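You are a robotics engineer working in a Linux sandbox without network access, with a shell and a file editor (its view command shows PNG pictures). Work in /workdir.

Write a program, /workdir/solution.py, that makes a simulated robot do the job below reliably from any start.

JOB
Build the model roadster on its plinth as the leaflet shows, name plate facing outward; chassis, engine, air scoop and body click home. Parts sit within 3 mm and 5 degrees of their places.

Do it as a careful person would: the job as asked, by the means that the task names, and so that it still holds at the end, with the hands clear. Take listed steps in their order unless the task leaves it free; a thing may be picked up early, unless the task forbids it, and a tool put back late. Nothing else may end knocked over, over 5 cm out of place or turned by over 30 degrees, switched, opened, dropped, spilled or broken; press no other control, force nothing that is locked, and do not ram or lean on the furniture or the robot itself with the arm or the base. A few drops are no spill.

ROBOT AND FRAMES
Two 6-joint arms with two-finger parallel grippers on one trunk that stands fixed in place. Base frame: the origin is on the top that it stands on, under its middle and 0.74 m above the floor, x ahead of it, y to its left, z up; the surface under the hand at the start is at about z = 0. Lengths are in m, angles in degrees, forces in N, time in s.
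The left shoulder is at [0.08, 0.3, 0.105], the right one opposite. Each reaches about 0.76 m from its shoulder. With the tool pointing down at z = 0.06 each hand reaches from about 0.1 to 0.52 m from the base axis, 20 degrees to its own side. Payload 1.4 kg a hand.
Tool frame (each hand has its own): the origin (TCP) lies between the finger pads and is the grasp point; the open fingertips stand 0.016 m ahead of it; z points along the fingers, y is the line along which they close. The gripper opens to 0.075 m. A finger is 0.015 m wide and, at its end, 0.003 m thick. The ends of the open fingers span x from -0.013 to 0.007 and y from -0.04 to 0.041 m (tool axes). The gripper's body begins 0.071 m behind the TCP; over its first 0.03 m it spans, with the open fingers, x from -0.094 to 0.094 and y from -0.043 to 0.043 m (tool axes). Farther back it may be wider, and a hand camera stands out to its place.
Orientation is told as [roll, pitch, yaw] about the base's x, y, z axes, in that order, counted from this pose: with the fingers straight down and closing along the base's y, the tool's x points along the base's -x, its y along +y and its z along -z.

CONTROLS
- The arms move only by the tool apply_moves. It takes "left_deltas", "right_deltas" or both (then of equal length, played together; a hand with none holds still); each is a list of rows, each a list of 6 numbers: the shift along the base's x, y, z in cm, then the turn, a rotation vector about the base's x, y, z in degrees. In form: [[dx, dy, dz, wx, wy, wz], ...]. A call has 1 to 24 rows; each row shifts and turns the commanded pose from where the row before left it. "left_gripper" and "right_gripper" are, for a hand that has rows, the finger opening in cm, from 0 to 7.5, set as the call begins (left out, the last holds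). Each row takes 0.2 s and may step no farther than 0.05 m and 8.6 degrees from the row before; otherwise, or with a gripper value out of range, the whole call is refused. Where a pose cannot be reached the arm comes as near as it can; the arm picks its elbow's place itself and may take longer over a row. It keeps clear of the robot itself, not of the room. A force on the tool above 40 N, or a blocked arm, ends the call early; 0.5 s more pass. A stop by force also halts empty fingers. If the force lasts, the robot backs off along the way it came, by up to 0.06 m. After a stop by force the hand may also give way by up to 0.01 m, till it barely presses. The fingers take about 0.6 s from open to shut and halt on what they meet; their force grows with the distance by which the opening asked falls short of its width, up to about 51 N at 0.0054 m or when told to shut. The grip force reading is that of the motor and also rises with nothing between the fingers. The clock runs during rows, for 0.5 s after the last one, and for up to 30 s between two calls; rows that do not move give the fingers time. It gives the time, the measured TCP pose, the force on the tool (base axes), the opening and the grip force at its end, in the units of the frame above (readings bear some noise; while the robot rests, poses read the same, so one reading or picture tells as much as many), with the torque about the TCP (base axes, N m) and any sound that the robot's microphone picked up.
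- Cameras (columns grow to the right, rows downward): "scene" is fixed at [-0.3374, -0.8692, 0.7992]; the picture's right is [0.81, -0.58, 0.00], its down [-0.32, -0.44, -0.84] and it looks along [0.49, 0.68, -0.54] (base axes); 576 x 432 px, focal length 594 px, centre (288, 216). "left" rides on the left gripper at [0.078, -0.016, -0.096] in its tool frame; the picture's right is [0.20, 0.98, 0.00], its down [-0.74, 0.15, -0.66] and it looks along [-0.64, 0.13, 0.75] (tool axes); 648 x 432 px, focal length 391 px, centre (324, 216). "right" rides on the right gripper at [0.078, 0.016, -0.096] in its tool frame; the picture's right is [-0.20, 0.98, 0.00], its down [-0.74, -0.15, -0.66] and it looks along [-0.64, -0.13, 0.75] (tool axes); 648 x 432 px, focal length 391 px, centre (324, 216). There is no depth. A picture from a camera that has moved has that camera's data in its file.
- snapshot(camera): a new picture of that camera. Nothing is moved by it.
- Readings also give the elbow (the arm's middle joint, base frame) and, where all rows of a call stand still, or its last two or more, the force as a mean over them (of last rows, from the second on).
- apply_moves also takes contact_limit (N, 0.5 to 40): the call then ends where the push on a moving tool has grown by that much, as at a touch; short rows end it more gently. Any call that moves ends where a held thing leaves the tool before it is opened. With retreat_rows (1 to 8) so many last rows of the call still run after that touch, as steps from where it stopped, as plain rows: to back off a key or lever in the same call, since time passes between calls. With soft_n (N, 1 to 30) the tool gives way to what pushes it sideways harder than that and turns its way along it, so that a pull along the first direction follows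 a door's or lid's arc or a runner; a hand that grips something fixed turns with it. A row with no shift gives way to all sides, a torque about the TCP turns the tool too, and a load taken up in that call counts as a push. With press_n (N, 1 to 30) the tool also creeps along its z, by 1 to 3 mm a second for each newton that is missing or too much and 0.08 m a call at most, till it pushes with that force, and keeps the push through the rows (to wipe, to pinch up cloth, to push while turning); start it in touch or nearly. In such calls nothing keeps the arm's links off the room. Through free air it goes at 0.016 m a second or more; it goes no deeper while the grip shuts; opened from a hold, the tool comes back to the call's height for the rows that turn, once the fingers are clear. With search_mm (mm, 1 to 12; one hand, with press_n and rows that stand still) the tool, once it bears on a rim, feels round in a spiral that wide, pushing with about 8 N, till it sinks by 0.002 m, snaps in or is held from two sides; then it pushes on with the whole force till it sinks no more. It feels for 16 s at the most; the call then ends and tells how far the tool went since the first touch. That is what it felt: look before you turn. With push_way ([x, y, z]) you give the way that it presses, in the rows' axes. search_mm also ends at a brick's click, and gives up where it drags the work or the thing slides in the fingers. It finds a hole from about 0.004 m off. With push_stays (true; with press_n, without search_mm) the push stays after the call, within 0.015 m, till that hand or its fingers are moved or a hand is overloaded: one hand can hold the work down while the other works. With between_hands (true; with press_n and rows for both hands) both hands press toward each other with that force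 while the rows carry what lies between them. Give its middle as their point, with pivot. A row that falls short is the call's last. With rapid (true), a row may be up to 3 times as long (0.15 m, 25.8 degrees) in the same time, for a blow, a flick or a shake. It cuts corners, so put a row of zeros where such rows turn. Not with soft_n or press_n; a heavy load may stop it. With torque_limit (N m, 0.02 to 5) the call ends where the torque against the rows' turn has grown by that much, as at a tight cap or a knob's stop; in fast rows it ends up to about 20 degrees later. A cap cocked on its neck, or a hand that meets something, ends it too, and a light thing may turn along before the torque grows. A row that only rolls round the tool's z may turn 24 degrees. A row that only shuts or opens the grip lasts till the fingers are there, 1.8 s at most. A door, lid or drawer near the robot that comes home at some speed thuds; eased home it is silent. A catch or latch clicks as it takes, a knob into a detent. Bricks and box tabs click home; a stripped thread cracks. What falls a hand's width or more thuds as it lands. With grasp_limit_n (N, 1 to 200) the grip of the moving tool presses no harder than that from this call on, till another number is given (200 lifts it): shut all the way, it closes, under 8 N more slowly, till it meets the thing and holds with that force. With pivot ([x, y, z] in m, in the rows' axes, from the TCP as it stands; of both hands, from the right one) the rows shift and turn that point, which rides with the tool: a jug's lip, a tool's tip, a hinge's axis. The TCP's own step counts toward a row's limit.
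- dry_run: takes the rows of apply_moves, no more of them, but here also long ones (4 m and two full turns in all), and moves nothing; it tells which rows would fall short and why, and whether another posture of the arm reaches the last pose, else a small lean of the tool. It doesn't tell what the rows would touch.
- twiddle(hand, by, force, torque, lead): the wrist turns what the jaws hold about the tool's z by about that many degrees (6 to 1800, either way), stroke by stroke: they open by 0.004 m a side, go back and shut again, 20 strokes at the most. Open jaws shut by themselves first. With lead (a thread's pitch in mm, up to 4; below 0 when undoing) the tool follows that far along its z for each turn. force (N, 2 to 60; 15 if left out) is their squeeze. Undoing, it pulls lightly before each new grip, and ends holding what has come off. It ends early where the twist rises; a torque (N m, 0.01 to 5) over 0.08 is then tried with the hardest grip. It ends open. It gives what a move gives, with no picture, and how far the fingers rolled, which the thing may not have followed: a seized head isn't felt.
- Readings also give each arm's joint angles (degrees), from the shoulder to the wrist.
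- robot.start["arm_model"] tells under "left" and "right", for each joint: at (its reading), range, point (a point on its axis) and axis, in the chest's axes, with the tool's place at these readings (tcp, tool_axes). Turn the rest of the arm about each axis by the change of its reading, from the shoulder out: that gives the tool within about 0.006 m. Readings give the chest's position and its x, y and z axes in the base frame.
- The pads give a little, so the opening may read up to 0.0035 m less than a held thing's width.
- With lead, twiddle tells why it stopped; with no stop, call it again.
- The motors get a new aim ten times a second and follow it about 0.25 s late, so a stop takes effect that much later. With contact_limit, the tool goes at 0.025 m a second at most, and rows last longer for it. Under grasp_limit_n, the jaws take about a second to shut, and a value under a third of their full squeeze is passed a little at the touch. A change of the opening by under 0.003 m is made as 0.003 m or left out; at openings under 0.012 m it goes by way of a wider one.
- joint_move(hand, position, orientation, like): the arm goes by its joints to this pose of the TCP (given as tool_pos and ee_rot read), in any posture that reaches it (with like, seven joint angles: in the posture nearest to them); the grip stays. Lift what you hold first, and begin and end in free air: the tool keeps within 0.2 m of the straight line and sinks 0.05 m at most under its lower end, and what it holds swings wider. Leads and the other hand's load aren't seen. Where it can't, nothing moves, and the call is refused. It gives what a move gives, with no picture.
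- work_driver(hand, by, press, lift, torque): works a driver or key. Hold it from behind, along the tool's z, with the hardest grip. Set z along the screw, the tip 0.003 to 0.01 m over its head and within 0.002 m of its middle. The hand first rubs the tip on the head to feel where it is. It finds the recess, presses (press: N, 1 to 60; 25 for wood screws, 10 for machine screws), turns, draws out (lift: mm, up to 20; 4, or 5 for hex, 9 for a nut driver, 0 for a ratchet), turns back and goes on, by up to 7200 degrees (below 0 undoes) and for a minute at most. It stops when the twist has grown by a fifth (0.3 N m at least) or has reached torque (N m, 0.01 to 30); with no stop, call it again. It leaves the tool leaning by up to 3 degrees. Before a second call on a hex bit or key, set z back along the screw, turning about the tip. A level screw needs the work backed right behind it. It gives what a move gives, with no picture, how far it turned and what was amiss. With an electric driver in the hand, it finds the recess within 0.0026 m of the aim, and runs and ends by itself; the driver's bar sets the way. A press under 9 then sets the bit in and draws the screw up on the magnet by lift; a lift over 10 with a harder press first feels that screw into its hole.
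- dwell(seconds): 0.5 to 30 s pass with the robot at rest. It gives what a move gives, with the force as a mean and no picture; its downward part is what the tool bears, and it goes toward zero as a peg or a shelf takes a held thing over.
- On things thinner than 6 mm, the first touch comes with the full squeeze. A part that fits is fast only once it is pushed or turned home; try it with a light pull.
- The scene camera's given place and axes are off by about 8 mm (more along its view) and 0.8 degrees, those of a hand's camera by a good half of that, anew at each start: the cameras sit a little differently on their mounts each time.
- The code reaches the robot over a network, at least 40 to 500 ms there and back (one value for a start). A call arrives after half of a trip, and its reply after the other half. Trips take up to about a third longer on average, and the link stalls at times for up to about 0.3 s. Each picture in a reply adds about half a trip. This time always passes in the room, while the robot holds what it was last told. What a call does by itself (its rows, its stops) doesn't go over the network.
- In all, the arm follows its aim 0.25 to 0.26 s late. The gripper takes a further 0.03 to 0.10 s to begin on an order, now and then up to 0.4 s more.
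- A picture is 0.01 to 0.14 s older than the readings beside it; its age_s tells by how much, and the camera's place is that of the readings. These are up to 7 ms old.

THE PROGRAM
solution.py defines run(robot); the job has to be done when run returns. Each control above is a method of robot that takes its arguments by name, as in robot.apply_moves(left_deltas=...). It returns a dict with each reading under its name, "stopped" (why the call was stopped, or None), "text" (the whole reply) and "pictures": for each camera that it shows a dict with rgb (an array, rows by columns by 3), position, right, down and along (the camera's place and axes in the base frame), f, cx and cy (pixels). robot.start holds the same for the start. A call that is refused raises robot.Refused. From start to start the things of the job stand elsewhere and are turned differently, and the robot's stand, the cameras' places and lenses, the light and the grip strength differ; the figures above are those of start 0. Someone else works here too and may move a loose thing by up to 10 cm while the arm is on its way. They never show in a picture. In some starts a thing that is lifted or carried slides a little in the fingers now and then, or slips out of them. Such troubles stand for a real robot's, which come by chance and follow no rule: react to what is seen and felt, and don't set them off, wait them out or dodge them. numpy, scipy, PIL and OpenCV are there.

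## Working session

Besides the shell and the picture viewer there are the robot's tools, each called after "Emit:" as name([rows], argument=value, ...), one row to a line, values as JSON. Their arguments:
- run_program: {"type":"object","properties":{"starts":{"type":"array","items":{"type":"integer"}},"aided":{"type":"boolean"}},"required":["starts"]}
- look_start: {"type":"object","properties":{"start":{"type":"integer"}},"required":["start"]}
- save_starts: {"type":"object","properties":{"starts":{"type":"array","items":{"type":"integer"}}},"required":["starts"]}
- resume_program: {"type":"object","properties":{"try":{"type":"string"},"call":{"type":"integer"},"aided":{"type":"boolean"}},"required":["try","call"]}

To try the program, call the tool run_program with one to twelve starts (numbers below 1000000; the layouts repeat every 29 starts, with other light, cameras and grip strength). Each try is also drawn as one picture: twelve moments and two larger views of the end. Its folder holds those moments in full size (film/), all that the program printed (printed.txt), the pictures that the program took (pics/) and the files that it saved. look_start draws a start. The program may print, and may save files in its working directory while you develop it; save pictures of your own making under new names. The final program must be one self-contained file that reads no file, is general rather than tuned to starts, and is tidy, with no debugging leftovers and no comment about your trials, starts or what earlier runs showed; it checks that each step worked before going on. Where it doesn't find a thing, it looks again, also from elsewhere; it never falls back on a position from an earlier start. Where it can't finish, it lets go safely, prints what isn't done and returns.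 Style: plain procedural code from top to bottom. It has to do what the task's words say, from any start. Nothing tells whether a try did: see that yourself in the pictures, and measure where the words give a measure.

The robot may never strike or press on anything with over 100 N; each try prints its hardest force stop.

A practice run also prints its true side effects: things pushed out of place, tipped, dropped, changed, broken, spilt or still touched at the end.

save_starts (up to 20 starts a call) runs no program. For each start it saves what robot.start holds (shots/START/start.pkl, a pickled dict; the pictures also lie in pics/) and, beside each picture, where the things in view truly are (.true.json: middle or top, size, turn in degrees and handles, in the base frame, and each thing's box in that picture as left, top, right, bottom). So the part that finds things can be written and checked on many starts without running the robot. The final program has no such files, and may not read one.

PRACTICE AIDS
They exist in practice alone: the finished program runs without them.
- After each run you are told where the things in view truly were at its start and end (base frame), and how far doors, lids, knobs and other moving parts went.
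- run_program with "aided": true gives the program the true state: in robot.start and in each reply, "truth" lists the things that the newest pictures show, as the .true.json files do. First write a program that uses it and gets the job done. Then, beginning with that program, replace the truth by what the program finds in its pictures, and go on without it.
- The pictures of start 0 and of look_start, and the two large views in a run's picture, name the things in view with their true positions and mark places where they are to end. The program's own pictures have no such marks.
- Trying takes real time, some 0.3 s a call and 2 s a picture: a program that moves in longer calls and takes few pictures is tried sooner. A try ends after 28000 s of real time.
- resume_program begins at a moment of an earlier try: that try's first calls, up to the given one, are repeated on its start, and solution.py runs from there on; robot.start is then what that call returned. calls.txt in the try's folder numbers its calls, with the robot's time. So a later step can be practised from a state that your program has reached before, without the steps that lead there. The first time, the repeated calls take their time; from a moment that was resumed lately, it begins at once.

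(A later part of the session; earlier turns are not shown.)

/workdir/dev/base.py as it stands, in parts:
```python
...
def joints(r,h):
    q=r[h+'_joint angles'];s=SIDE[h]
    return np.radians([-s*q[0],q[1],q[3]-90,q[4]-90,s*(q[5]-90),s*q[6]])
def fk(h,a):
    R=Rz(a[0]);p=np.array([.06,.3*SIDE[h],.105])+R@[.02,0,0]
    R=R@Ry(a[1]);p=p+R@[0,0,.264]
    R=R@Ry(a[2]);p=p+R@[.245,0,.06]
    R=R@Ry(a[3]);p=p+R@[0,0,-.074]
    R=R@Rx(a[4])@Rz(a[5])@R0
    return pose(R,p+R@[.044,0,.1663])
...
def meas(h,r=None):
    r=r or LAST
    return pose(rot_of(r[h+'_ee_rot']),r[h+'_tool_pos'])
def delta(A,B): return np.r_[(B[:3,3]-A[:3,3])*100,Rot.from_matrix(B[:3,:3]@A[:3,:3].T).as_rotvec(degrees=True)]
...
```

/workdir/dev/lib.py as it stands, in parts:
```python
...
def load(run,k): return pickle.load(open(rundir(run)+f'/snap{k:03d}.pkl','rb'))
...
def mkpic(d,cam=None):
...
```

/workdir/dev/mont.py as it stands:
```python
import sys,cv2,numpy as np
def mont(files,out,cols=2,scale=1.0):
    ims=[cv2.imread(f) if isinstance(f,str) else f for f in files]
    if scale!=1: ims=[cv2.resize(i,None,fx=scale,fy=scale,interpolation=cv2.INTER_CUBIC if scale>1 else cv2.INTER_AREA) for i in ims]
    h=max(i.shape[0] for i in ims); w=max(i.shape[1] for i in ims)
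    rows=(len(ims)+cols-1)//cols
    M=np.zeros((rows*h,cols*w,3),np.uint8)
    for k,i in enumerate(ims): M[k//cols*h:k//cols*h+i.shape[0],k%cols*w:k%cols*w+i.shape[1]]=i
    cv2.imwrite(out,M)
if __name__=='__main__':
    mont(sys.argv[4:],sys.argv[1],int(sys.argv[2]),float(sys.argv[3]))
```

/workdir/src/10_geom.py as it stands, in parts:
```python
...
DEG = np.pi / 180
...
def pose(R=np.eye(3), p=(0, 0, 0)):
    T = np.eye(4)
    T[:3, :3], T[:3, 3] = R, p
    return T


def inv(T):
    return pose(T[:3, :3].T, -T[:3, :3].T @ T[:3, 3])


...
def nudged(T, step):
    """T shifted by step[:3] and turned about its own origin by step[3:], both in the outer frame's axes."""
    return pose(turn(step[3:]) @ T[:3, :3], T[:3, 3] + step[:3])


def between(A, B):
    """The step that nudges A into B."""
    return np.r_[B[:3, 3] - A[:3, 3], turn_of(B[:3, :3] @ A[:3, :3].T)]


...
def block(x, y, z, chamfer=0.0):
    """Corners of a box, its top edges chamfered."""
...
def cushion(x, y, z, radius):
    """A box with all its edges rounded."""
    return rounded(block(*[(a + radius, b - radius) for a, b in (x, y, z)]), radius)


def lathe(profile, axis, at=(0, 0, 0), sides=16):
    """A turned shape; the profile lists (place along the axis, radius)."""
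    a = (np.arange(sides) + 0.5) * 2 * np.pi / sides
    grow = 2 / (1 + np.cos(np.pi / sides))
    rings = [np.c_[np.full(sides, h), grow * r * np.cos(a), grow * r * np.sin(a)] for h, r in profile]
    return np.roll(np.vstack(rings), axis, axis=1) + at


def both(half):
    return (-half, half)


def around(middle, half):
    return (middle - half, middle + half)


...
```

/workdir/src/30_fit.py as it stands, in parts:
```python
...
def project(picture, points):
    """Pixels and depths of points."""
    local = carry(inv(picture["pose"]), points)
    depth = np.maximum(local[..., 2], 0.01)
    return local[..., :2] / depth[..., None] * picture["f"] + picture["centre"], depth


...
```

View /tmp/m.png

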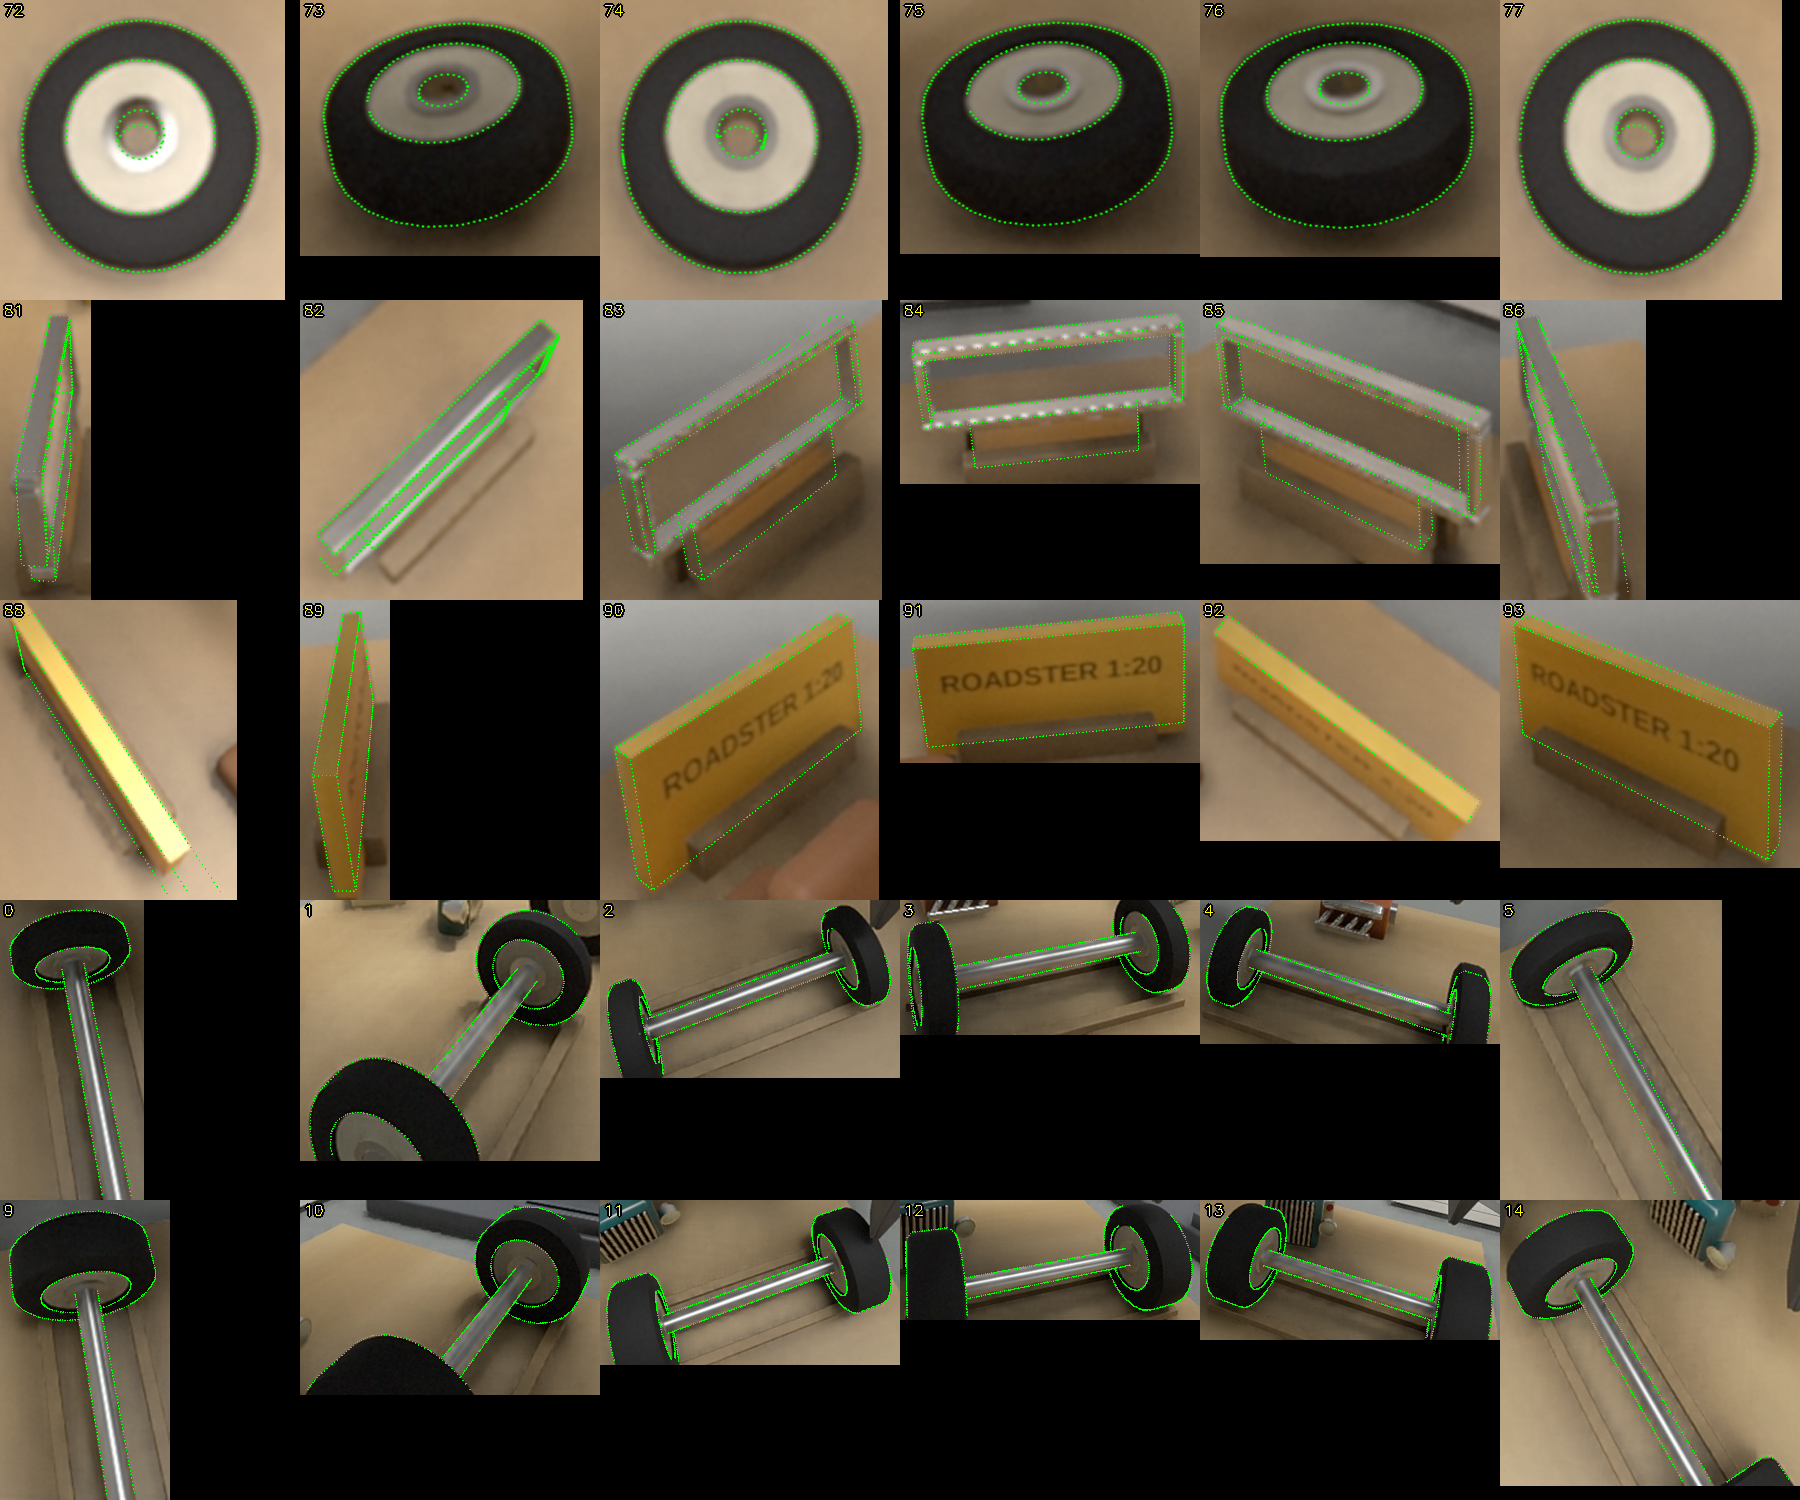

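```bash
cd /workdir/dev; python3 cal1.py | grep -E 'start|base\+joint'; python3 - <<'E'
import pickle,numpy as np
d=pickle.load(open('/workdir/shots/3/start.pkl','rb'))
print({k:v for k,v in d.items() if k not in('pictures','text','arm_model','truth')})
print({k:v for k,v in d['pictures']['left'].items() if k!='rgb'})
print(d['text'][-600:])
E
```

```text
007_start24 left 17
   base+joint+cam rms [0.44 0.47 0.39 0.13 0.08 0.12] B [-11.5   5.1   0.9   0.4  -0.4   0.3] X [ 2.6 -3.4 11.9 -0.1  0.5 -0.4] J [-0.5  0.1 -0.2 -2.6  0.6  3.2] S [0. 0. 0. 0. 0. 0.]
   base+joint+cam+sag rms [0.34 0.41 0.33 0.11 0.08 0.12] B [-11.9   5.5   0.4   0.8  -0.2   0.3] X [ 2.6 -4.  12.6 -0.1  0.5 -0.4] J [-0.4 -0.5 -0.1 -2.7  0.7  3.2] S [-0.    0.03 -0.    0.38 -0.29 -0.  ]
007_start24 right 15
   base+joint+cam rms [0.68 0.41 0.42 0.13 0.11 0.09] B [ 5.5  4.1 -7.  -0.3 -0.4  0.4] X [-0.6  3.1 -5.4  0.2 -0.1 -0.2] J [ 0.7 -0.2 -0.2  1.6 -2.3  1.1] S [0. 0. 0. 0. 0. 0.]
   base+joint+cam+sag rms [0.54 0.39 0.25 0.12 0.09 0.09] B [ 6.5  5.2 -8.4 -0.5 -0.3  0.3] X [-0.5  3.2 -5.2  0.3 -0.1 -0.2] J [ 0.7 -1.6  1.1  1.4 -2.3  1.2] S [ 0.    0.07 -0.15  0.54  0.15 -0.  ]
007_start18 left 18
   base+joint+cam rms [0.62 0.69 0.47 0.12 0.18 0.15] B [11.3 -3.3 -3.7  0.3 -0.7 -0.8] X [ 1.5 -1.   1.5  0.2 -0.2 -0.1] J [ 0.7 -0.2  0.5  2.6  0.3 -1.4] S [0. 0. 0. 0. 0. 0.]
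   base+joint+cam+sag rms [0.5  0.53 0.27 0.11 0.16 0.15] B [12.1 -3.8 -5.8  0.6 -0.3 -0.8] X [ 1.4 -0.9  1.7  0.2 -0.2 -0.1] J [ 0.7 -1.5  2.3  2.3  0.3 -1.4] S [ 0.    0.07 -0.24  0.81 -0.22 -0.  ]
007_start18 right 8
   base+joint+cam rms [0.48 0.36 0.28 0.13 0.1  0.11] B [ 4.7 -1.   0.5 -0.7 -0.4  0.8] X [ 2.4  1.6 12.8  0.   0.1 -0. ] J [-0.7 -0.1  0.2  1.3  0.7 -0.7] S [0. 0. 0. 0. 0. 0.]
   base+joint+cam+sag rms [0.46 0.38 0.28 0.11 0.09 0.11] B [ 6.   0.1 -1.  -0.7 -0.4  0.7] X [ 2.3  2.6 12.2  0.1  0.1 -0. ] J [-0.6 -1.2  1.2  1.1  0.8 -0.7] S [ 0.    0.05 -0.05  0.02  0.02  0.  ]
{'stopped': None, 'clock': 0.0, 'left_tool_pos': [0.3928, 0.2967, 0.114], 'left_ee_rot': [-0.3, 2.1, 0.1], 'left_wrist_force': [0.7, -0.6, 0.0], 'left_moment': [-0.01, -0.02, 0.02], 'left_opening': 0.0749, 'left_grasp_force': 0.1, 'left_joint angles': [0.3, 25.5, 0.0, 76.1, 80.5, 89.7, 0.4], 'left_elbow': [0.1942, 0.2991, 0.3431], 'right_tool_pos': [0.3985, -0.2957, 0.1194], 'right_ee_rot': [0.5, 1.6, -0.1], 'right_wrist_force': [-0.4, 0.5, 0.1], 'right_moment': [0.0, -0.01, -0.02], 'right_opening': 0.0749, 'right_grasp_force': 0.1, 'right_joint angles': [0.4, 26.5, 0.0, 73.4, 81.7, 89.5, 0.5], 'right_elbow': [0.198, -0.2989, 0.3411], 'chest position': [0.0, 0.0001, 0.105], 'chest axes': [[1.0, 0.0, 0.0], [0.0, 1.0, 0.0], [0.0, 0.0, 1.0]]}
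{'position': array([0.3183, 0.2818, 0.2126]), 'right': array([-0.2046,  0.9788,  0.0041]), 'down': array([0.7628, 0.1568, 0.6273]), 'along': array([ 0.6134,  0.1315, -0.7788]), 'f': 390.9, 'cx': 324.0, 'cy': 216.0, 'age_s': 0.044}
 0.1]
left_wrist_force: [0.7, -0.6, 0.0]
left_moment: [-0.01, -0.02, 0.02]
left_opening: 0.0749
left_grasp_force: 0.1
left_joint angles: [0.3, 25.5, 0.0, 76.1, 80.5, 89.7, 0.4]
left_elbow: [0.1942, 0.2991, 0.3431]
right_tool_pos: [0.3985, -0.2957, 0.1194]
right_ee_rot: [0.5, 1.6, -0.1]
right_wrist_force: [-0.4, 0.5, 0.1]
right_moment: [0.0, -0.01, -0.02]
right_opening: 0.0749
right_grasp_force: 0.1
right_joint angles: [0.4, 26.5, 0.0, 73.4, 81.7, 89.5, 0.5]
right_elbow: [0.198, -0.2989, 0.3411]
chest position: [0.0, 0.0001, 0.105]
chest axes: [[1.0, 0.0, 0.0], [0.0, 1.0, 0.0], [0.0, 0.0, 1.0]]
```

```bash
cd /workdir/dev; python3 - <<'E'
import pickle,numpy as np
from base import *
for s in range(0,29):
    d=pickle.load(open(f'/workdir/shots/{s}/start.pkl','rb'))
    e=[np.abs(delta(fk(h,joints(d,h)),meas(h,d))).max().round(2) for h in('left','right')]
    p=d['pictures']
    print(s,d['chest position'],np.round(d['chest axes'][0],3),d['left_tool_pos'],d['right_tool_pos'],e,p['left']['f'],p['right']['f'],p['scene']['f'],p['left']['rgb'].shape)
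E
```

```text
0 [0.0, -0.0, 0.105] [1. 0. 0.] [0.3933, 0.2963, 0.1165] [0.396, -0.2968, 0.1218] [np.float64(0.1), np.float64(0.1)] 390.9 390.9 593.5 (432, 648, 3)
1 [0.0, 0.0, 0.105] [1. 0. 0.] [0.3061, 0.2968, 0.1268] [0.3963, -0.2965, 0.1266] [np.float64(0.02), np.float64(0.02)] 390.9 390.9 593.5 (432, 648, 3)
2 [-0.0001, 0.0001, 0.105] [1. 0. 0.] [0.3988, 0.2964, 0.1218] [0.3957, -0.2965, 0.122] [np.float64(0.1), np.float64(0.08)] 390.9 390.9 559.8 (432, 648, 3)
3 [0.0, 0.0001, 0.105] [1. 0. 0.] [0.3928, 0.2967, 0.114] [0.3985, -0.2957, 0.1194] [np.float64(0.04), np.float64(0.03)] 390.9 390.9 515.3 (432, 648, 3)
4 [0.0001, -0.0001, 0.105] [1. 0. 0.] [0.3973, 0.2964, 0.1175] [0.3985, -0.2966, 0.1179] [np.float64(0.1), np.float64(0.1)] 390.9 390.9 593.5 (432, 648, 3)
5 [0.0001, -0.0001, 0.1051] [1. 0. 0.] [0.3982, 0.2967, 0.1242] [0.3964, -0.2966, 0.1265] [np.float64(0.1), np.float64(0.02)] 390.9 390.9 534.7 (432, 648, 3)
6 [-0.0, 0.0, 0.105] [1. 0. 0.] [0.3972, 0.2966, 0.1097] [0.3996, -0.2967, 0.1162] [np.float64(0.02), np.float64(0.1)] 390.9 390.9 586.1 (432, 648, 3)
7 [-0.0001, 0.0001, 0.1051] [1. 0. 0.] [0.3969, 0.2963, 0.1182] [0.3959, -0.2964, 0.1252] [np.float64(0.1), np.float64(0.06)] 390.9 390.9 593.5 (432, 648, 3)
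8 [-0.0001, -0.0002, 0.1051] [1. 0. 0.] [0.3971, 0.2961, 0.1121] [0.3984, -0.2962, 0.1192] [np.float64(0.04), np.float64(0.09)] 390.9 390.9 593.5 (432, 648, 3)
9 [0.0, -0.0001, 0.105] [1. 0. 0.] [0.3987, 0.2958, 0.112] [0.3993, -0.2969, 0.1189] [np.float64(0.1), np.float64(0.1)] 390.9 390.9 593.5 (432, 648, 3)
10 [-0.0001, -0.0001, 0.1049] [1. 0. 0.] [0.3992, 0.2961, 0.1055] [0.3991, -0.2961, 0.1192] [np.float64(0.03), np.float64(0.03)] 390.9 390.9 593.5 (432, 648, 3)
11 [0.0001, 0.0, 0.1049] [1. 0. 0.] [0.3984, 0.2965, 0.1123] [0.3979, -0.2963, 0.1191] [np.float64(0.02), np.float64(0.1)] 390.9 390.9 593.5 (432, 648, 3)
12 [-0.0002, 0.0, 0.1052] [1. 0. 0.] [0.3978, 0.2959, 0.1117] [0.3979, -0.2963, 0.118] [np.float64(0.1), np.float64(0.1)] 390.9 390.9 593.5 (432, 648, 3)
13 [0.0001, 0.0002, 0.1052] [1. 0. 0.] [0.3989, 0.2967, 0.1085] [0.3982, -0.2964, 0.1189] [np.float64(0.1), np.float64(0.1)] 390.9 390.9 593.5 (432, 648, 3)
14 [-0.0, -0.0, 0.1049] [1. 0. 0.] [0.3949, 0.2962, 0.1232] [0.3963, -0.2969, 0.126] [np.float64(0.1), np.float64(0.04)] 390.9 390.9 593.5 (432, 648, 3)
15 [-0.0, -0.0001, 0.1048] [1. 0. 0.] [0.398, 0.2963, 0.115] [0.3962, -0.2961, 0.1217] [np.float64(0.01), np.float64(0.04)] 390.9 390.9 593.5 (432, 648, 3)
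16 [0.0, -0.0, 0.1049] [1. 0. 0.] [0.398, 0.2971, 0.117] [0.3949, -0.2962, 0.1242] [np.float64(0.1), np.float64(0.1)] 390.9 390.9 590.9 (432, 648, 3)
17 [0.0, 0.0, 0.105] [1. 0. 0.] [0.3934, 0.297, 0.114] [0.399, -0.297, 0.1193] [np.float64(0.03), np.float64(0.02)] 390.9 390.9 473.1 (432, 648, 3)
18 [-0.0001, -0.0, 0.1048] [1. 0. 0.] [0.3984, 0.2961, 0.1117] [0.3988, -0.2964, 0.1187] [np.float64(0.04), np.float64(0.09)] 390.9 390.9 593.5 (432, 648, 3)
19 [0.0001, 0.0001, 0.1049] [1. 0. 0.] [0.3986, 0.2964, 0.1121] [0.3991, -0.2971, 0.119] [np.float64(0.02), np.float64(0.1)] 390.9 390.9 228.0 (432, 648, 3)
20 [0.0001, 0.0, 0.1052] [1. 0. 0.] [0.3988, 0.2964, 0.112] [0.3987, -0.2973, 0.1189] [np.float64(0.1), np.float64(0.08)] 390.9 390.9 519.4 (432, 648, 3)
21 [0.0001, -0.0, 0.105] [1. 0. 0.] [0.3934, 0.2965, 0.1168] [0.3983, -0.2965, 0.1202] [np.float64(0.02), np.float64(0.09)] 390.9 390.9 454.5 (432, 648, 3)
22 [0.0001, 0.0, 0.1051] [1. 0. 0.] [0.3991, 0.2966, 0.112] [0.398, -0.2964, 0.1193] [np.float64(0.1), np.float64(0.02)] 390.9 390.9 544.8 (432, 648, 3)
23 [-0.0, -0.0001, 0.105] [1. 0. 0.] [0.3976, 0.2962, 0.112] [0.3991, -0.2963, 0.1183] [np.float64(0.1), np.float64(0.03)] 390.9 390.9 593.5 (432, 648, 3)
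24 [0.0, 0.0001, 0.105] [1. 0. 0.] [0.3925, 0.2958, 0.1139] [0.3986, -0.2964, 0.1193] [np.float64(0.1), np.float64(0.1)] 390.9 390.9 593.5 (432, 648, 3)
25 [-0.0001, 0.0001, 0.105] [1. 0. 0.] [0.3983, 0.2963, 0.1109] [0.3981, -0.2957, 0.1173] [np.float64(0.01), np.float64(0.1)] 390.9 390.9 421.4 (432, 648, 3)
26 [-0.0001, 0.0002, 0.105] [1. 0. 0.] [0.3978, 0.2962, 0.1126] [0.3991, -0.2972, 0.1188] [np.float64(0.01), np.float64(0.1)] 390.9 390.9 424.1 (432, 648, 3)
27 [0.0, 0.0, 0.105] [1. 0. 0.] [0.3975, 0.2961, 0.1121] [0.3986, -0.2972, 0.1183] [np.float64(0.02), np.float64(0.02)] 390.9 390.9 593.5 (432, 648, 3)
28 [-0.0001, 0.0001, 0.1051] [1. 0. 0.] [0.3981, 0.2962, 0.1051] [0.3989, -0.2966, 0.1181] [np.float64(0.03), np.float64(0.02)] 390.9 390.9 593.5 (432, 648, 3)
```

```bash
cd /workdir; cat > src/20_parts.py <<'E'


# ---------------------------------------------------------------- the kit (x forward, z up, origin under the socket)

def plinth_shape():
    pieces = [(block(both(114.3), (-74.3, 59.3), (0, 14)), "slate", "sharp"),
              (block(both(30), both(18.7), (14, 38), 2), "slate", "sharp"),
              (block(both(31.9), around(-66, 5.85), (14, 22)), "slate", "sharp"),
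              (block(both(27.3), around(-66, 2.2), (14, 22)), "any", "hole")]
    return pieces + [(block(around(x, 1.65), around(y, 8.2), (14, 16.3)), "slate", "sharp")
                     for x in (-70.9, -45.3, 54.3, 77.9) for y in both(38.5)]


def axle_shape(radius, width):
    pieces = [(lathe([(-32, 3), (32, 3)], 1, sides=12), "chrome", "smooth")]
    for s in (-1, 1):
        tyre = [(32, radius - 1.5), (33.5, radius), (30.5 + width, radius), (32 + width, radius - 1.5)]
        hub = [(31.9, 0.625 * radius), (32.1 + width, 0.625 * radius)]
        pieces += [(lathe([(s * y, r) for y, r in tyre], 1, sides=24), "black", "smooth"),
                   (lathe([(s * y, r) for y, r in hub], 1, sides=20), "any", "sharp")]
    return pieces


def chassis_shape():
    boxes = [block(both(87.8), both(24.9), (9.6, 13.9)), block((-49.7, -6.3), both(23.75), (13.9, 19), 1.5),
             block(around(46, 9), both(5), (13.9, 21), 1.2), block(around(77.1, 2.05), both(8.9), (13.9, 21.8), 1.2)]
    for s in (-1, 1):
        boxes += [block(x, around(22 * s, 2.9), (0, 9.6)) for x in ((-87.8, -66.6), (-57.4, 57.4), (66.6, 87.8))]
        boxes += [block(around(-30, 5), around(11.5 * s, 3.5), (19, 25), 1.2)]
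    return [(box, "red", "sharp") for box in boxes]


def engine_shape():
    pieces = [(block(both(15.85), both(12), (0, 16.8)), "orange", "sharp"),
              (block(both(6), both(3), (16.8, 22), 0.9), "orange", "sharp"),
              (lathe([(15.85, 5.1), (19.1, 5.1)], 0, (0, 0, 8.65), 12), "any", "sharp")]
    for s in (-1, 1):
        cover = block(both(13.7), both(2.7), both(1.75)) @ rx(-34 * s * DEG).T + (0, 13.6 * s, 14.25)
        pieces += [(cover, "chrome", "sharp"), (lathe([(-15.5, 1.4), (8.5, 1.4)], 0, (0, 16.4 * s, 3.7), 8), "any", "smooth")]
    return pieces


def radiator_shape():
    lamps = [lathe([(-0.7, 2.2), (4, 4.6), (5.6, 4.6)], 0, (0, y, 13.9), 12) for y in both(19.4)]
    return [(cushion(both(5.35), both(15), (0, 30), 2.7), "teal", "smooth"),
            (block((4.85, 6), both(11.25), (2.7, 27.3)), "grille", "sharp")] + [(lamp, "any", "smooth") for lamp in lamps]


def scoop_shape():
    dots = [lathe([(10.4, 2.45), (11.25, 2.45)], 0, (0, y, 10.5), 12) for y in both(3.1)]
    return [(cushion(both(10.9), both(6.9), (0, 15), 1.8), "chrome", "smooth")] + [(dot, "red", "sharp") for dot in dots]


def seat_shape():
    return [(cushion((-10.3, 10.2), both(10), (0, 9.9), 2.4), "brown", "smooth"),
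            (cushion((-16.7, -9.7), both(9.8), (0, 32), 2.4), "brown", "smooth")]


def body_shape():
    sections = ((-61.2, 23.2, 13.3), (-58.2, 26, 19.4), (-51.4, 28.8, 26), (24.3, 28.8, 26), (36.5, 27.2, 26), (50.3, 21, 26))
    shoulder = [(5 * np.cos(a) - 5, 5 * np.sin(a) - 5) for a in np.radians([0, 30, 60, 90])]
    shell = [(x, s * (y + dy), h) for x, y, z in sections for s in (-1, 1)
             for dy, h in [(0, 0)] + [(dy, z + dz) for dy, dz in shoulder]]
    return [(np.array(shell, float), "teal", "smooth"), (block(both(22.1), both(24.1), (0, 26)), "any", "hole"),
            (block(around(29.6, 2.2), both(15.3), (17, 26)), "any", "hole"),
            (lathe([(26, 2.9), (33.2, 2.9), (34.2, 1.9)], 2, (-39.3, 0, 0), 12), "any", "sharp")]


def spare_shape():
    return [(lathe([(0, 13.5), (1.2, 15), (6.8, 15), (8, 13.5)], 2, sides=24), "black", "smooth"),
            (lathe([(-0.1, 9.4), (8.1, 9.4)], 2, sides=20), "cream", "sharp"),
            (lathe([(-0.15, 3.1), (8.15, 3.1)], 2, sides=12), "any", "hole")]


def windscreen_shape():
    return [(block(both(1.9), both(24), (10, 28)), "chrome", "sharp"), (block(both(1.9), both(22.4), (11.6, 26.4)), "any", "hole"),
            (block(both(1.9), both(15), (0, 10)), "any", "sharp")]


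def plate_shape():
    return [(block(both(27), both(2), (0.6, 26)), "gold", "sharp")]


def chassis_board_shape():
    rails = [block(around(x, half), around(y + s * gap, 1.5), (6, 9))
             for x, half, y, gap in ((-60, 42, 5, 11), (60, 48, 0, 12)) for s in (-1, 1)]
    return [(box, "wood", "sharp") for box in [block(both(120), both(110), (0, 6))] + rails]


def coach_board_shape():
    rails = [block(around(x, half), around(80 + s * 4.5, 2), (6, 13)) for x, half in ((-55, 18), (50, 20)) for s in (-1, 1)]
    return [(box, "wood", "sharp") for box in [block(both(110), both(110), (0, 6))] + rails]


def leaflet_shape():
    sheet = block((0, 1), both(210), (0, 297)) @ ry(27 * DEG).T
    return [(sheet, "paper", "sharp")]


def finger_shape(s):
    """Sections from the tip back: z, x of the near and the far edge, and the thickness at each."""
    sections = ((16, 5.3, -3.8, 2.8, 2.9), (14, 6.3, -6, 3.4, 2.1), (6, 7, -14.6, 4.5, 2.7), (-6, 6.8, -25, 6.7, 4.7),
                (-14, 7.2, -32, 8.5, 6.8), (-24, 7.1, -42, 13, 10.2), (-34, 7.1, -53.7, 17.1, 13.7),
                (-44, 7.3, -72.7, 21.2, 16.6), (-52, 6.5, -93, 25.1, 18.9), (-70, 6.5, -93, 25.1, 18.9))
    rings = [np.array([(near, 0.035 * (16 - z), z), (far, 0.035 * (16 - z), z), (near, a, z), (far, b, z)]) * (1, s, 1)
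             for z, near, far, a, b in sections]
    return [(np.vstack(pair), "black", "smooth") for pair in zip(rings, rings[1:])]
E
cat > src/40_arm.py <<'E'


# ---------------------------------------------------------------- the arms' geometry

SIDES = {"left": 1, "right": -1}
DOWNWARD = np.diag([-1.0, 1.0, -1.0])
LINKS = ((2, (0.02, 0, 0)), (1, (0, 0, 0.264)), (1, (0.245, 0, 0.06)), (1, (0, 0, -0.074)), (0, (0, 0, 0)),
         (2, (-0.044, 0, -0.1663)))
MASSES = np.array([0, 1.4, 1.0, 0.45, 0.4, 0.8])
LOWEST = np.radians([-148, -88, -66, -178, -88, -118])
HIGHEST = np.radians([148, 118, 85, -2, 88, 118])


def shoulder(side):
    return np.array([0.06, 0.3 * side, 0.105])


def spin(axis, angles):
    """Rotation matrices about a coordinate axis."""
    i, j = (axis + 1) % 3, (axis + 2) % 3
    R = np.zeros(np.shape(angles) + (3, 3))
    R[..., axis, axis] = 1
    R[..., i, i] = R[..., j, j] = np.cos(angles)
    R[..., j, i] = np.sin(angles)
    R[..., i, j] = -R[..., j, i]
    return R


def links(side, angles):
    """Poses of the six links and of the tool."""
    T = np.zeros(angles.shape[:-1] + (7, 4, 4))
    T[..., 3, 3] = 1
    R, p = np.eye(3), shoulder(side)
    for k, (axis, length) in enumerate(LINKS):
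        R = R @ spin(axis, angles[..., k])
        T[..., k, :3, :3], T[..., k, :3, 3] = R, p
        p = p + R @ length
    T[..., 6, :3, :3], T[..., 6, :3, 3] = R @ DOWNWARD, p
    return T


def joint_axes(frames):
    return np.stack([frames[..., k, :3, axis] for k, (axis, _) in enumerate(LINKS)], -2)


def gravity_torques(frames):
    origins = frames[..., :3, 3]
    middles = (origins[..., :-1, :] + origins[..., 1:, :]) / 2
    mass = np.cumsum(MASSES[::-1])[::-1]
    moment = np.flip(np.cumsum(np.flip(middles * MASSES[:, None], -2), -2), -2) - origins[..., :-1, :] * mass[:, None]
    return (np.cross(moment, -9.81 * UP) * joint_axes(frames)).sum(-1)


def solve(side, T):
    """Joint angles for tool poses; nan where the arm is too short."""
    R = T[..., :3, :3]
    wrist = T[..., :3, 3] - R @ DOWNWARD @ LINKS[5][1] - shoulder(side)
    swing = np.arctan2(wrist[..., 1], wrist[..., 0])
    M = spin(2, -swing) @ R @ DOWNWARD
    pitch = np.arctan2(M[..., 0, 2], M[..., 2, 2])
    out = np.hypot(wrist[..., 0], wrist[..., 1]) - 0.02 + 0.074 * np.sin(pitch)
    high = wrist[..., 2] + 0.074 * np.cos(pitch)
    upper, fore = 0.264, np.hypot(0.245, 0.06)
    cosine = (out ** 2 + high ** 2 - upper ** 2 - fore ** 2) / (2 * upper * fore)
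    bend = np.arccos(np.where(np.abs(cosine) < 1, cosine, np.nan))
    lean = np.arctan2(out, high) - np.arctan2(fore * np.sin(bend), upper + fore * np.cos(bend))
    elbow = bend - np.arctan2(0.245, 0.06)
    return np.stack([swing, lean, elbow, pitch - lean - elbow, np.arcsin(np.clip(-M[..., 1, 2], -1, 1)),
                     np.arctan2(M[..., 1, 0], M[..., 1, 1])], -1)


def leeway(angles):
    """Degrees left to the nearest joint limit."""
    return np.nan_to_num(np.minimum(angles - LOWEST, HIGHEST - angles).min(-1) / DEG, nan=-99)


def offsets(arm, angles):
    """By how much the joints truly stand off their readings."""
    return arm["errors"][6:12] + arm["errors"][12:18] * gravity_torques(links(arm["side"], angles))


def mountings(arm):
    """The corrections at the foot of the arm and at its tool."""
    foot = pose(p=shoulder(arm["side"]))
    return nudged(foot, arm["errors"][:6]) @ inv(foot), nudged(np.eye(4), arm["errors"][18:])


def true_links(arm, angles):
    foot, tip = mountings(arm)
    frames = foot @ links(arm["side"], angles + offsets(arm, angles))
    frames[..., 6, :, :] = frames[..., 6, :, :] @ tip
    return frames


def tool_at(arm, angles):
    """Where the tool truly is at these joint readings."""
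    return true_links(arm, angles)[..., 6, :, :]


def angles_for(arm, T):
    """The joint readings that truly bring the tool to these poses."""
    foot, tip = mountings(arm)
    angles = solve(arm["side"], inv(foot) @ T @ inv(tip))
    return angles - offsets(arm, angles - arm["errors"][6:12])


def arm_balls(arm, angles):
    """Middles and radii of balls that fill the arm from the gripper's body back."""
    balls = [(6, (x, y, -0.08), 0.012) for x in (-0.084, -0.04, 0.0) for y in both(0.034)]
    balls += [(6, (0.081, -0.016 * arm["side"], -0.102), 0.02), (6, (0.04, -0.01 * arm["side"], -0.112), 0.018),
              (6, (-0.044, 0, -0.105), 0.034), (6, (-0.044, 0, -0.14), 0.034), (4, (0, 0, 0), 0.04),
              (3, (0.05, 0, -0.074), 0.04), (3, (0.04, 0, -0.02), 0.035), (3, (0, 0, 0), 0.045)]
    balls += [(2, (x, 0, 0.06), 0.04) for x in (0.06, 0.12, 0.18)] + [(1, (0, 0, z), 0.045) for z in (0.264, 0.2, 0.13, 0.065, 0)]
    link, place, radius = map(np.array, zip(*balls))
    frames = true_links(arm, angles)[..., link, :, :]
    return np.einsum("...kij,kj->...ki", frames[..., :3, :3], place) + frames[..., :3, 3], radius


def finger_points(opening):
    """Points all over the two fingers, in the tool frame."""
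    rings = np.array([corners[:4] for corners, _, _ in finger_shape(1)] + [finger_shape(1)[-1][0][4:]]) * MM
    rings = np.concatenate([rings, (rings[1:-2] + rings[2:-1]) / 2])
    points = np.concatenate([rings, (rings[:, [0, 2]] + rings[:, [1, 3]]) / 2], 1).reshape(-1, 3) + (0, opening / 2, 0)
    return np.vstack([points, points * (1, -1, 1)])
E
cat > dev/survey_pick.py <<'E'
from lib import *
rng=np.random.default_rng(1)
d=pickle.load(open('/workdir/shots/24/start.pkl','rb'))
Rt=Rotation.from_euler('xyz',d['left_ee_rot'],degrees=True).as_matrix()@DOWNWARD
mount=inv(pose(Rt,d['left_tool_pos']))@mkpic(d,'left')['pose']
arm=dict(side=1,errors=np.zeros(24))
N=300000
A=np.radians(rng.uniform([-75,-40,-55,-110,-60,-112],[45,70,55,-7,60,112],(N,6)))
A=np.round(A/DEG/5)*5*DEG
F=links(1,A)[:,6];ok=(F[:,2,3]>.135)&(F[:,2,3]<.33)&(leeway(A)>5);A=A[ok];F=F[ok]
B,r=arm_balls(arm,A);fp=finger_points(.075)[::5]
P=np.einsum('nij,kj->nki',F[:,:3,:3],fp)+F[:,None,:3,3]
allp=np.concatenate([B,P],1);rr=np.r_[r,np.zeros(len(fp))]
ok=((.37+.51*allp[...,2]-allp[...,0])*.89-rr>.03).all(1)&(allp[:,:,1]-rr>-.1).all(1)&(P[...,2].min(1)>.115)&((B[:,:14,2]-r[:14]).min(1)>.115)
own=np.linalg.norm(np.concatenate([B[:,:12],P],1)[:,:,None]-B[:,None,-5:],axis=3).min((1,2));ok&=own>.12
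A=A[ok];C=F[ok]@mount;print(len(A))
free=np.ones((432,648),np.uint8);pic=dict(pose=mount,f=390.9,centre=np.array([323.5,215.5]))
for s in(1,-1):
    for c,_,_ in finger_shape(s): cv2.fillConvexPoly(free,cv2.convexHull(project(pic,c*MM+[0,s*.0375,0])[0].astype(np.int32)),0)
free[345:]=0;free[0]=free[-1]=0;free[:,0]=free[:,-1]=0;free=cv2.erode(free,np.ones((25,25)))
X,Y=np.meshgrid(np.arange(.12,.54,.03),np.arange(-.18,.50,.03));G=np.c_[X.ravel(),Y.ravel(),np.full(X.size,.01)]
wt=np.where(G[:,1]<-.03,.35,1.)*np.where(np.hypot(G[:,0]-.06,G[:,1]-.3)<.12,0,1)
sel=rng.permutation(len(A))[:25000];A=A[sel];C=C[sel]
D=G[None]-C[:,None,:3,3];L=np.einsum('nki,nij->nkj',D,C[:,:3,:3]);z=np.maximum(L[...,2],.01)
u=(L[...,0]/z*391+324).clip(0,647).astype(int);v=(L[...,1]/z*391+216).clip(0,431).astype(int)
dist=np.linalg.norm(D,axis=2);W=(D/dist[...,None]).astype(np.float32)
Q=(free[v,u]*(z>.05)*np.clip(.25/z,0,1.1)**1.5*np.clip((-W[...,2]-.35)/.35,0,1)).astype(np.float32)
ch=[]
def gain(ch):
    have=np.zeros(Q.shape,np.float32)
    for c in ch: have+=Q[c]*(.55+1.2*np.exp(-(1-(W*W[c]).sum(2))/.05))
    return (wt*Q*np.exp(-1.1*have)).sum(1)
for k in range(8): ch.append(gain(ch).argmax())
for it in range(2):
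    for k in range(8): ch[k]=gain(ch[:k]+ch[k+1:]).argmax()
import itertools
home=np.radians([0,25,-14,-9,0,0]);wj=np.array([2.5,2.5,2,1.2,1.2,1.2])
best=min(itertools.permutations(ch),key=lambda p:sum(np.abs((a-b)*wj).max() for a,b in zip([home]+[A[c] for c in p],[A[c] for c in p])))
for c in best: print(tuple(int(round(x)) for x in A[c]/DEG),C[c,:3,3],C[c,:3,2])
print((Q[ch]>.2).sum(0).reshape(X.shape).T[::-1,::-1])
E
cd dev; time python3 survey_pick.py
```

```text
26174
(40, 5, 15, -20, -50, 95) [0.39  0.405 0.313] [-0.034 -0.254 -0.967]
(10, -5, 35, -30, -55, 75) [0.302 0.213 0.283] [ 0.079 -0.231 -0.97 ]
(-10, -10, 20, -15, 0, 80) [0.268 0.139 0.237] [ 0.159  0.639 -0.753]
(-35, 25, -20, -10, -10, 75) [ 0.292 -0.024  0.259] [ 0.387  0.358 -0.85 ]
(-60, 0, 10, -25, 0, 100) [ 0.131 -0.057  0.255] [ 0.509  0.34  -0.791]
(-60, -15, 15, -10, 5, 40) [0.058 0.136 0.255] [ 0.764 -0.164 -0.625]
(-20, -15, 40, -20, 40, -85) [0.265 0.372 0.262] [ 0.097 -0.033 -0.995]
(25, 5, 5, -15, -5, -110) [0.316 0.544 0.233] [ 0.271 -0.661 -0.7  ]
[[1 2 2 2 2 2 2 2 0 1 1 1 2 2 1 1 1 1 1 2 1 0 0]
 [2 3 3 3 2 1 2 2 3 1 1 2 2 2 2 1 1 1 1 2 2 0 0]
 [2 2 2 1 1 2 4 4 3 3 3 2 3 3 2 1 1 1 2 2 2 1 0]
 [3 3 2 2 3 3 3 3 3 3 3 2 4 4 3 2 1 1 2 2 2 1 0]
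 [3 3 3 4 4 4 3 3 3 3 4 2 4 5 5 3 3 2 2 2 1 1 1]
 [3 3 4 4 4 4 3 3 4 4 4 4 5 5 5 5 4 2 2 1 1 1 1]
 [3 3 4 4 3 4 4 4 4 4 3 4 5 5 5 5 5 3 0 1 1 1 1]
 [2 3 3 4 4 5 5 3 3 4 4 4 4 4 5 5 5 2 1 1 1 1 1]
 [2 3 3 2 3 3 3 2 3 5 4 5 5 5 5 5 5 2 1 1 2 1 1]
 [2 3 3 3 3 2 4 3 3 5 4 4 5 5 5 5 4 2 2 2 1 1 1]
 [1 2 2 2 2 2 2 2 3 3 3 3 3 4 5 4 3 3 2 2 1 1 1]
 [1 1 1 1 1 2 3 2 2 2 2 2 4 4 3 3 3 3 2 1 1 1 0]
 [1 1 1 0 1 1 2 2 3 2 2 3 4 4 3 3 3 3 1 1 1 0 0]
 [1 1 1 2 1 1 1 1 2 2 3 3 3 2 2 2 2 2 1 1 0 0 0]
 [1 2 2 2 1 1 1 0 0 0 2 2 2 2 2 2 2 1 0 0 0 0 0]]
real	0m52.197s
user	0m43.829s
sys	0m8.265s
```

```bash
cd /workdir; df -h . | tail -1; du -sh runs/*; ls runs/008_start24/pics | head -5; head -5 runs/008_start24/calls.txt | cut -c1-200; cat > src/45_move.py <<'E'


# ---------------------------------------------------------------- moving

def read_pose(reply, hand):
    R = Rotation.from_euler("xyz", reply[hand + "_ee_rot"], degrees=True).as_matrix()
    return pose(R @ DOWNWARD, reply[hand + "_tool_pos"])


def camera_pose(shot):
    return pose(Rotation.from_matrix(np.c_[shot["right"], shot["down"], shot["along"]]).as_matrix(), shot["position"])


def new_arm(robot, hand):
    tool = read_pose(robot.start, hand)
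    angles = solve(SIDES[hand], tool)
    mount = inv(tool) @ camera_pose(robot.start["pictures"][hand])
    return {"robot": robot, "hand": hand, "side": SIDES[hand], "angles": angles, "aim": angles, "errors": np.zeros(24),
            "read_mount": mount, "mount": mount, "opening": robot.start[hand + "_opening"], "reply": robot.start}


def rows_along(arm, path):
    """Rows that take the commanded pose through these joint angles."""
    stops = [arm["aim"]]
    for goal in path:
        fine = links(arm["side"], np.linspace(stops[-1], goal, 9))[:, 6]
        count = 8 * max(max(d / 0.04, a / (7.5 * DEG)) for d, a in map(apart, fine, fine[1:]))
        stops += list(np.linspace(stops[-1], goal, int(count) + 2)[1:])
    poses = links(arm["side"], np.array(stops))[:, 6]
    return [(between(A, B) / np.repeat([0.01, DEG], 3)).tolist() for A, B in zip(poses, poses[1:])]


def drive(arm, path, opening=None, **options):
    """Move through joint angles. Tells whether the arm got there."""
    hand, rows = arm["hand"], rows_along(arm, path)
    if opening is not None:
        options[hand + "_gripper"] = float(np.clip(opening * 100, 0, 7.5))
    for first in range(0, len(rows), 24):
        reply = arm["robot"].apply_moves(**{hand + "_deltas": rows[first:first + 24]}, **options)
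        arm.update(reply=reply, opening=reply[hand + "_opening"], angles=solve(arm["side"], read_pose(reply, hand)))
        if reply["stopped"]:
            arm["aim"] = arm["angles"]
            return False
    arm["aim"] = path[-1]
    return True
E
cat > dev/x_survey.py <<'E'

import pickle,time
SURVEY = np.radians([(40, 5, 15, -20, -50, 95),(10, -5, 35, -30, -55, 75),(-10, -10, 20, -15, 0, 80),(-35, 25, -20, -10, -10, 75),(-60, 0, 10, -25, 0, 100),(-60, -15, 15, -10, 5, 40),(-20, -15, 40, -20, 40, -85),(25, 5, 5, -15, -5, -110)])
PARK=np.radians([45,-15,20,-25,0,0])
def mirror(arm,a): return a*np.array([arm['side'],1,1,1,arm['side'],arm['side']])
def run(robot):
    arms={h:new_arm(robot,h) for h in SIDES};out=[];tm={'move':0,'snap':0}
    def rec(arm,r,tag):
        p=dict(r['pictures'][arm['hand']]);p['rgb']=cv2.imencode('.png',p['rgb'])[1]
        out.append(dict(hand=arm['hand'],shot=p,aim=arm['aim'],angles=arm['angles'],opening=arm['opening'],truth=r.get('truth'),tag=tag,read_mount=arm['read_mount'],force=arm['reply'][arm['hand']+'_wrist_force']))
    def go(arm,path):
        drive(arm,path+[path[-1]])
        e=(arm['aim']-arm['angles'])/DEG
        odd=[l for l in arm['reply']['text'].split('\n') if not l.startswith(('left_','right_','clock','chest')) and 'allow a turn' not in l]
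        if np.abs(e).max()>1.5 or odd: print('OFF',arm['hand'],e.round(1),(arm['aim']/DEG).round(),odd)
    for arm in arms.values(): rec(arm,robot.start,'start')
    go(arms['right'],[mirror(arms['right'],np.radians([0,0,10,-15,0,0])),mirror(arms['right'],PARK)])
    go(arms['left'],[np.radians([0,0,10,-15,0,0])])
    for arm in arms.values():
        for a in SURVEY:
            go(arm,[mirror(arm,a)]);rec(arm,robot.snapshot(camera=arm['hand']),'survey')
        go(arm,[mirror(arm,PARK)])
    pickle.dump(out,open('data.pkl','wb'))
E
cat src/10_geom.py src/20_parts.py src/40_arm.py src/45_move.py dev/x_survey.py > solution.py
```

```text
/dev/vda        252G  1.9G   80G   3% /
1.1M	runs/002_start1
11M	runs/004_start22
5.1M	runs/005_start22
124M	runs/006_start14
73M	runs/007_start18
78M	runs/007_start24
33M	runs/008_start24
000_left.json
000_left.png
000_right.json
000_right.png
000_scene.json
1 2.1 s apply_moves
2 3.7 s apply_moves
3 4.0 s snapshot
4 5.9 s apply_moves
5 6.2 s snapshot
```

Emit:
run_program(starts=[1], aided=true)

```text
start 1: the program ran to its end; ended at 58 s after 36 calls; force stops 0; side effects: none; picture: runs/009_start1/film.png
truly, at the start (base frame, m): model plinth middle [0.222, 0.106, 0.019], turned -88.0 degrees; thin-tyred axle middle [0.246, 0.438, 0.022], turned -2.0 degrees; fat-tyred axle middle [0.241, 0.314, 0.025], turned -2.0 degrees; model radiator middle [0.337, 0.308, 0.021], turned 160.0 degrees; bucket seat middle [0.247, -0.047, 0.022], turned -79.0 degrees; bucket seat middle [0.373, -0.18, 0.014], turned 153.0 degrees; model windscreen middle [0.313, -0.086, 0.02], turned -180.0 degrees; name plate middle [0.314, -0.191, 0.019], turned -90.0 degrees; model chassis middle [0.148, 0.432, 0.019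], turned -90.0 degrees; model engine middle [0.319, 0.445, 0.017], turned -92.0 degrees; air scoop middle [0.335, 0.366, 0.014], turned 57.0 degrees; roadster body middle [0.13, -0.133, 0.023], turned 28.0 degrees; chassis parts board middle [0.238, 0.375, 0.005], turned -92.0 degrees; roadster leaflet middle [0.475, 0.122, 0.133], turned -90.0 degrees; coach parts board middle [0.235, -0.141, 0.008], turned -90.0 degrees; flannel middle [0.176, 0.65, 0.016], its own corners [[0.292, 0.7, 0.001], [0.228, 0.617, 0.001], [0.098, 0.581, 0.001], [0.102, 0.731, 0.001]], 33% lying open
truly, at the end (base frame, m): model plinth middle [0.222, 0.106, 0.019], turned -88.0 degrees; thin-tyred axle middle [0.246, 0.438, 0.022], turned -2.0 degrees; fat-tyred axle middle [0.241, 0.314, 0.025], turned -2.0 degrees; model radiator middle [0.337, 0.308, 0.021], turned 160.0 degrees; bucket seat middle [0.373, -0.18, 0.014], turned 153.0 degrees; spare wheel middle [0.241, -0.206, 0.015], turned -90.0 degrees; model windscreen middle [0.313, -0.086, 0.02], turned -180.0 degrees; name plate middle [0.314, -0.191, 0.019], turned -90.0 degrees; model chassis middle [0.148, 0.432, 0.019], turned -90.0 degrees; model engine middle [0.319, 0.445, 0.017], turned -92.0 degrees; air scoop middle [0.335, 0.366, 0.014], turned 57.0 degrees; roadster body middle [0.13, -0.133, 0.023], turned 28.0 degrees; chassis parts board middle [0.238, 0.375, 0.005], turned -92.0 degrees; flannel middle [0.176, 0.65, 0.016], its own corners [[0.292, 0.7, 0.001], [0.228, 0.617, 0.001], [0.098, 0.581, 0.001], [0.102, 0.731, 0.001]], 33% lying open; coach parts board middle [0.235, -0.141, 0.008], turned -90.0 degrees; roadster leaflet middle [0.475, 0.122, 0.133], turned -90.0 degrees
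```

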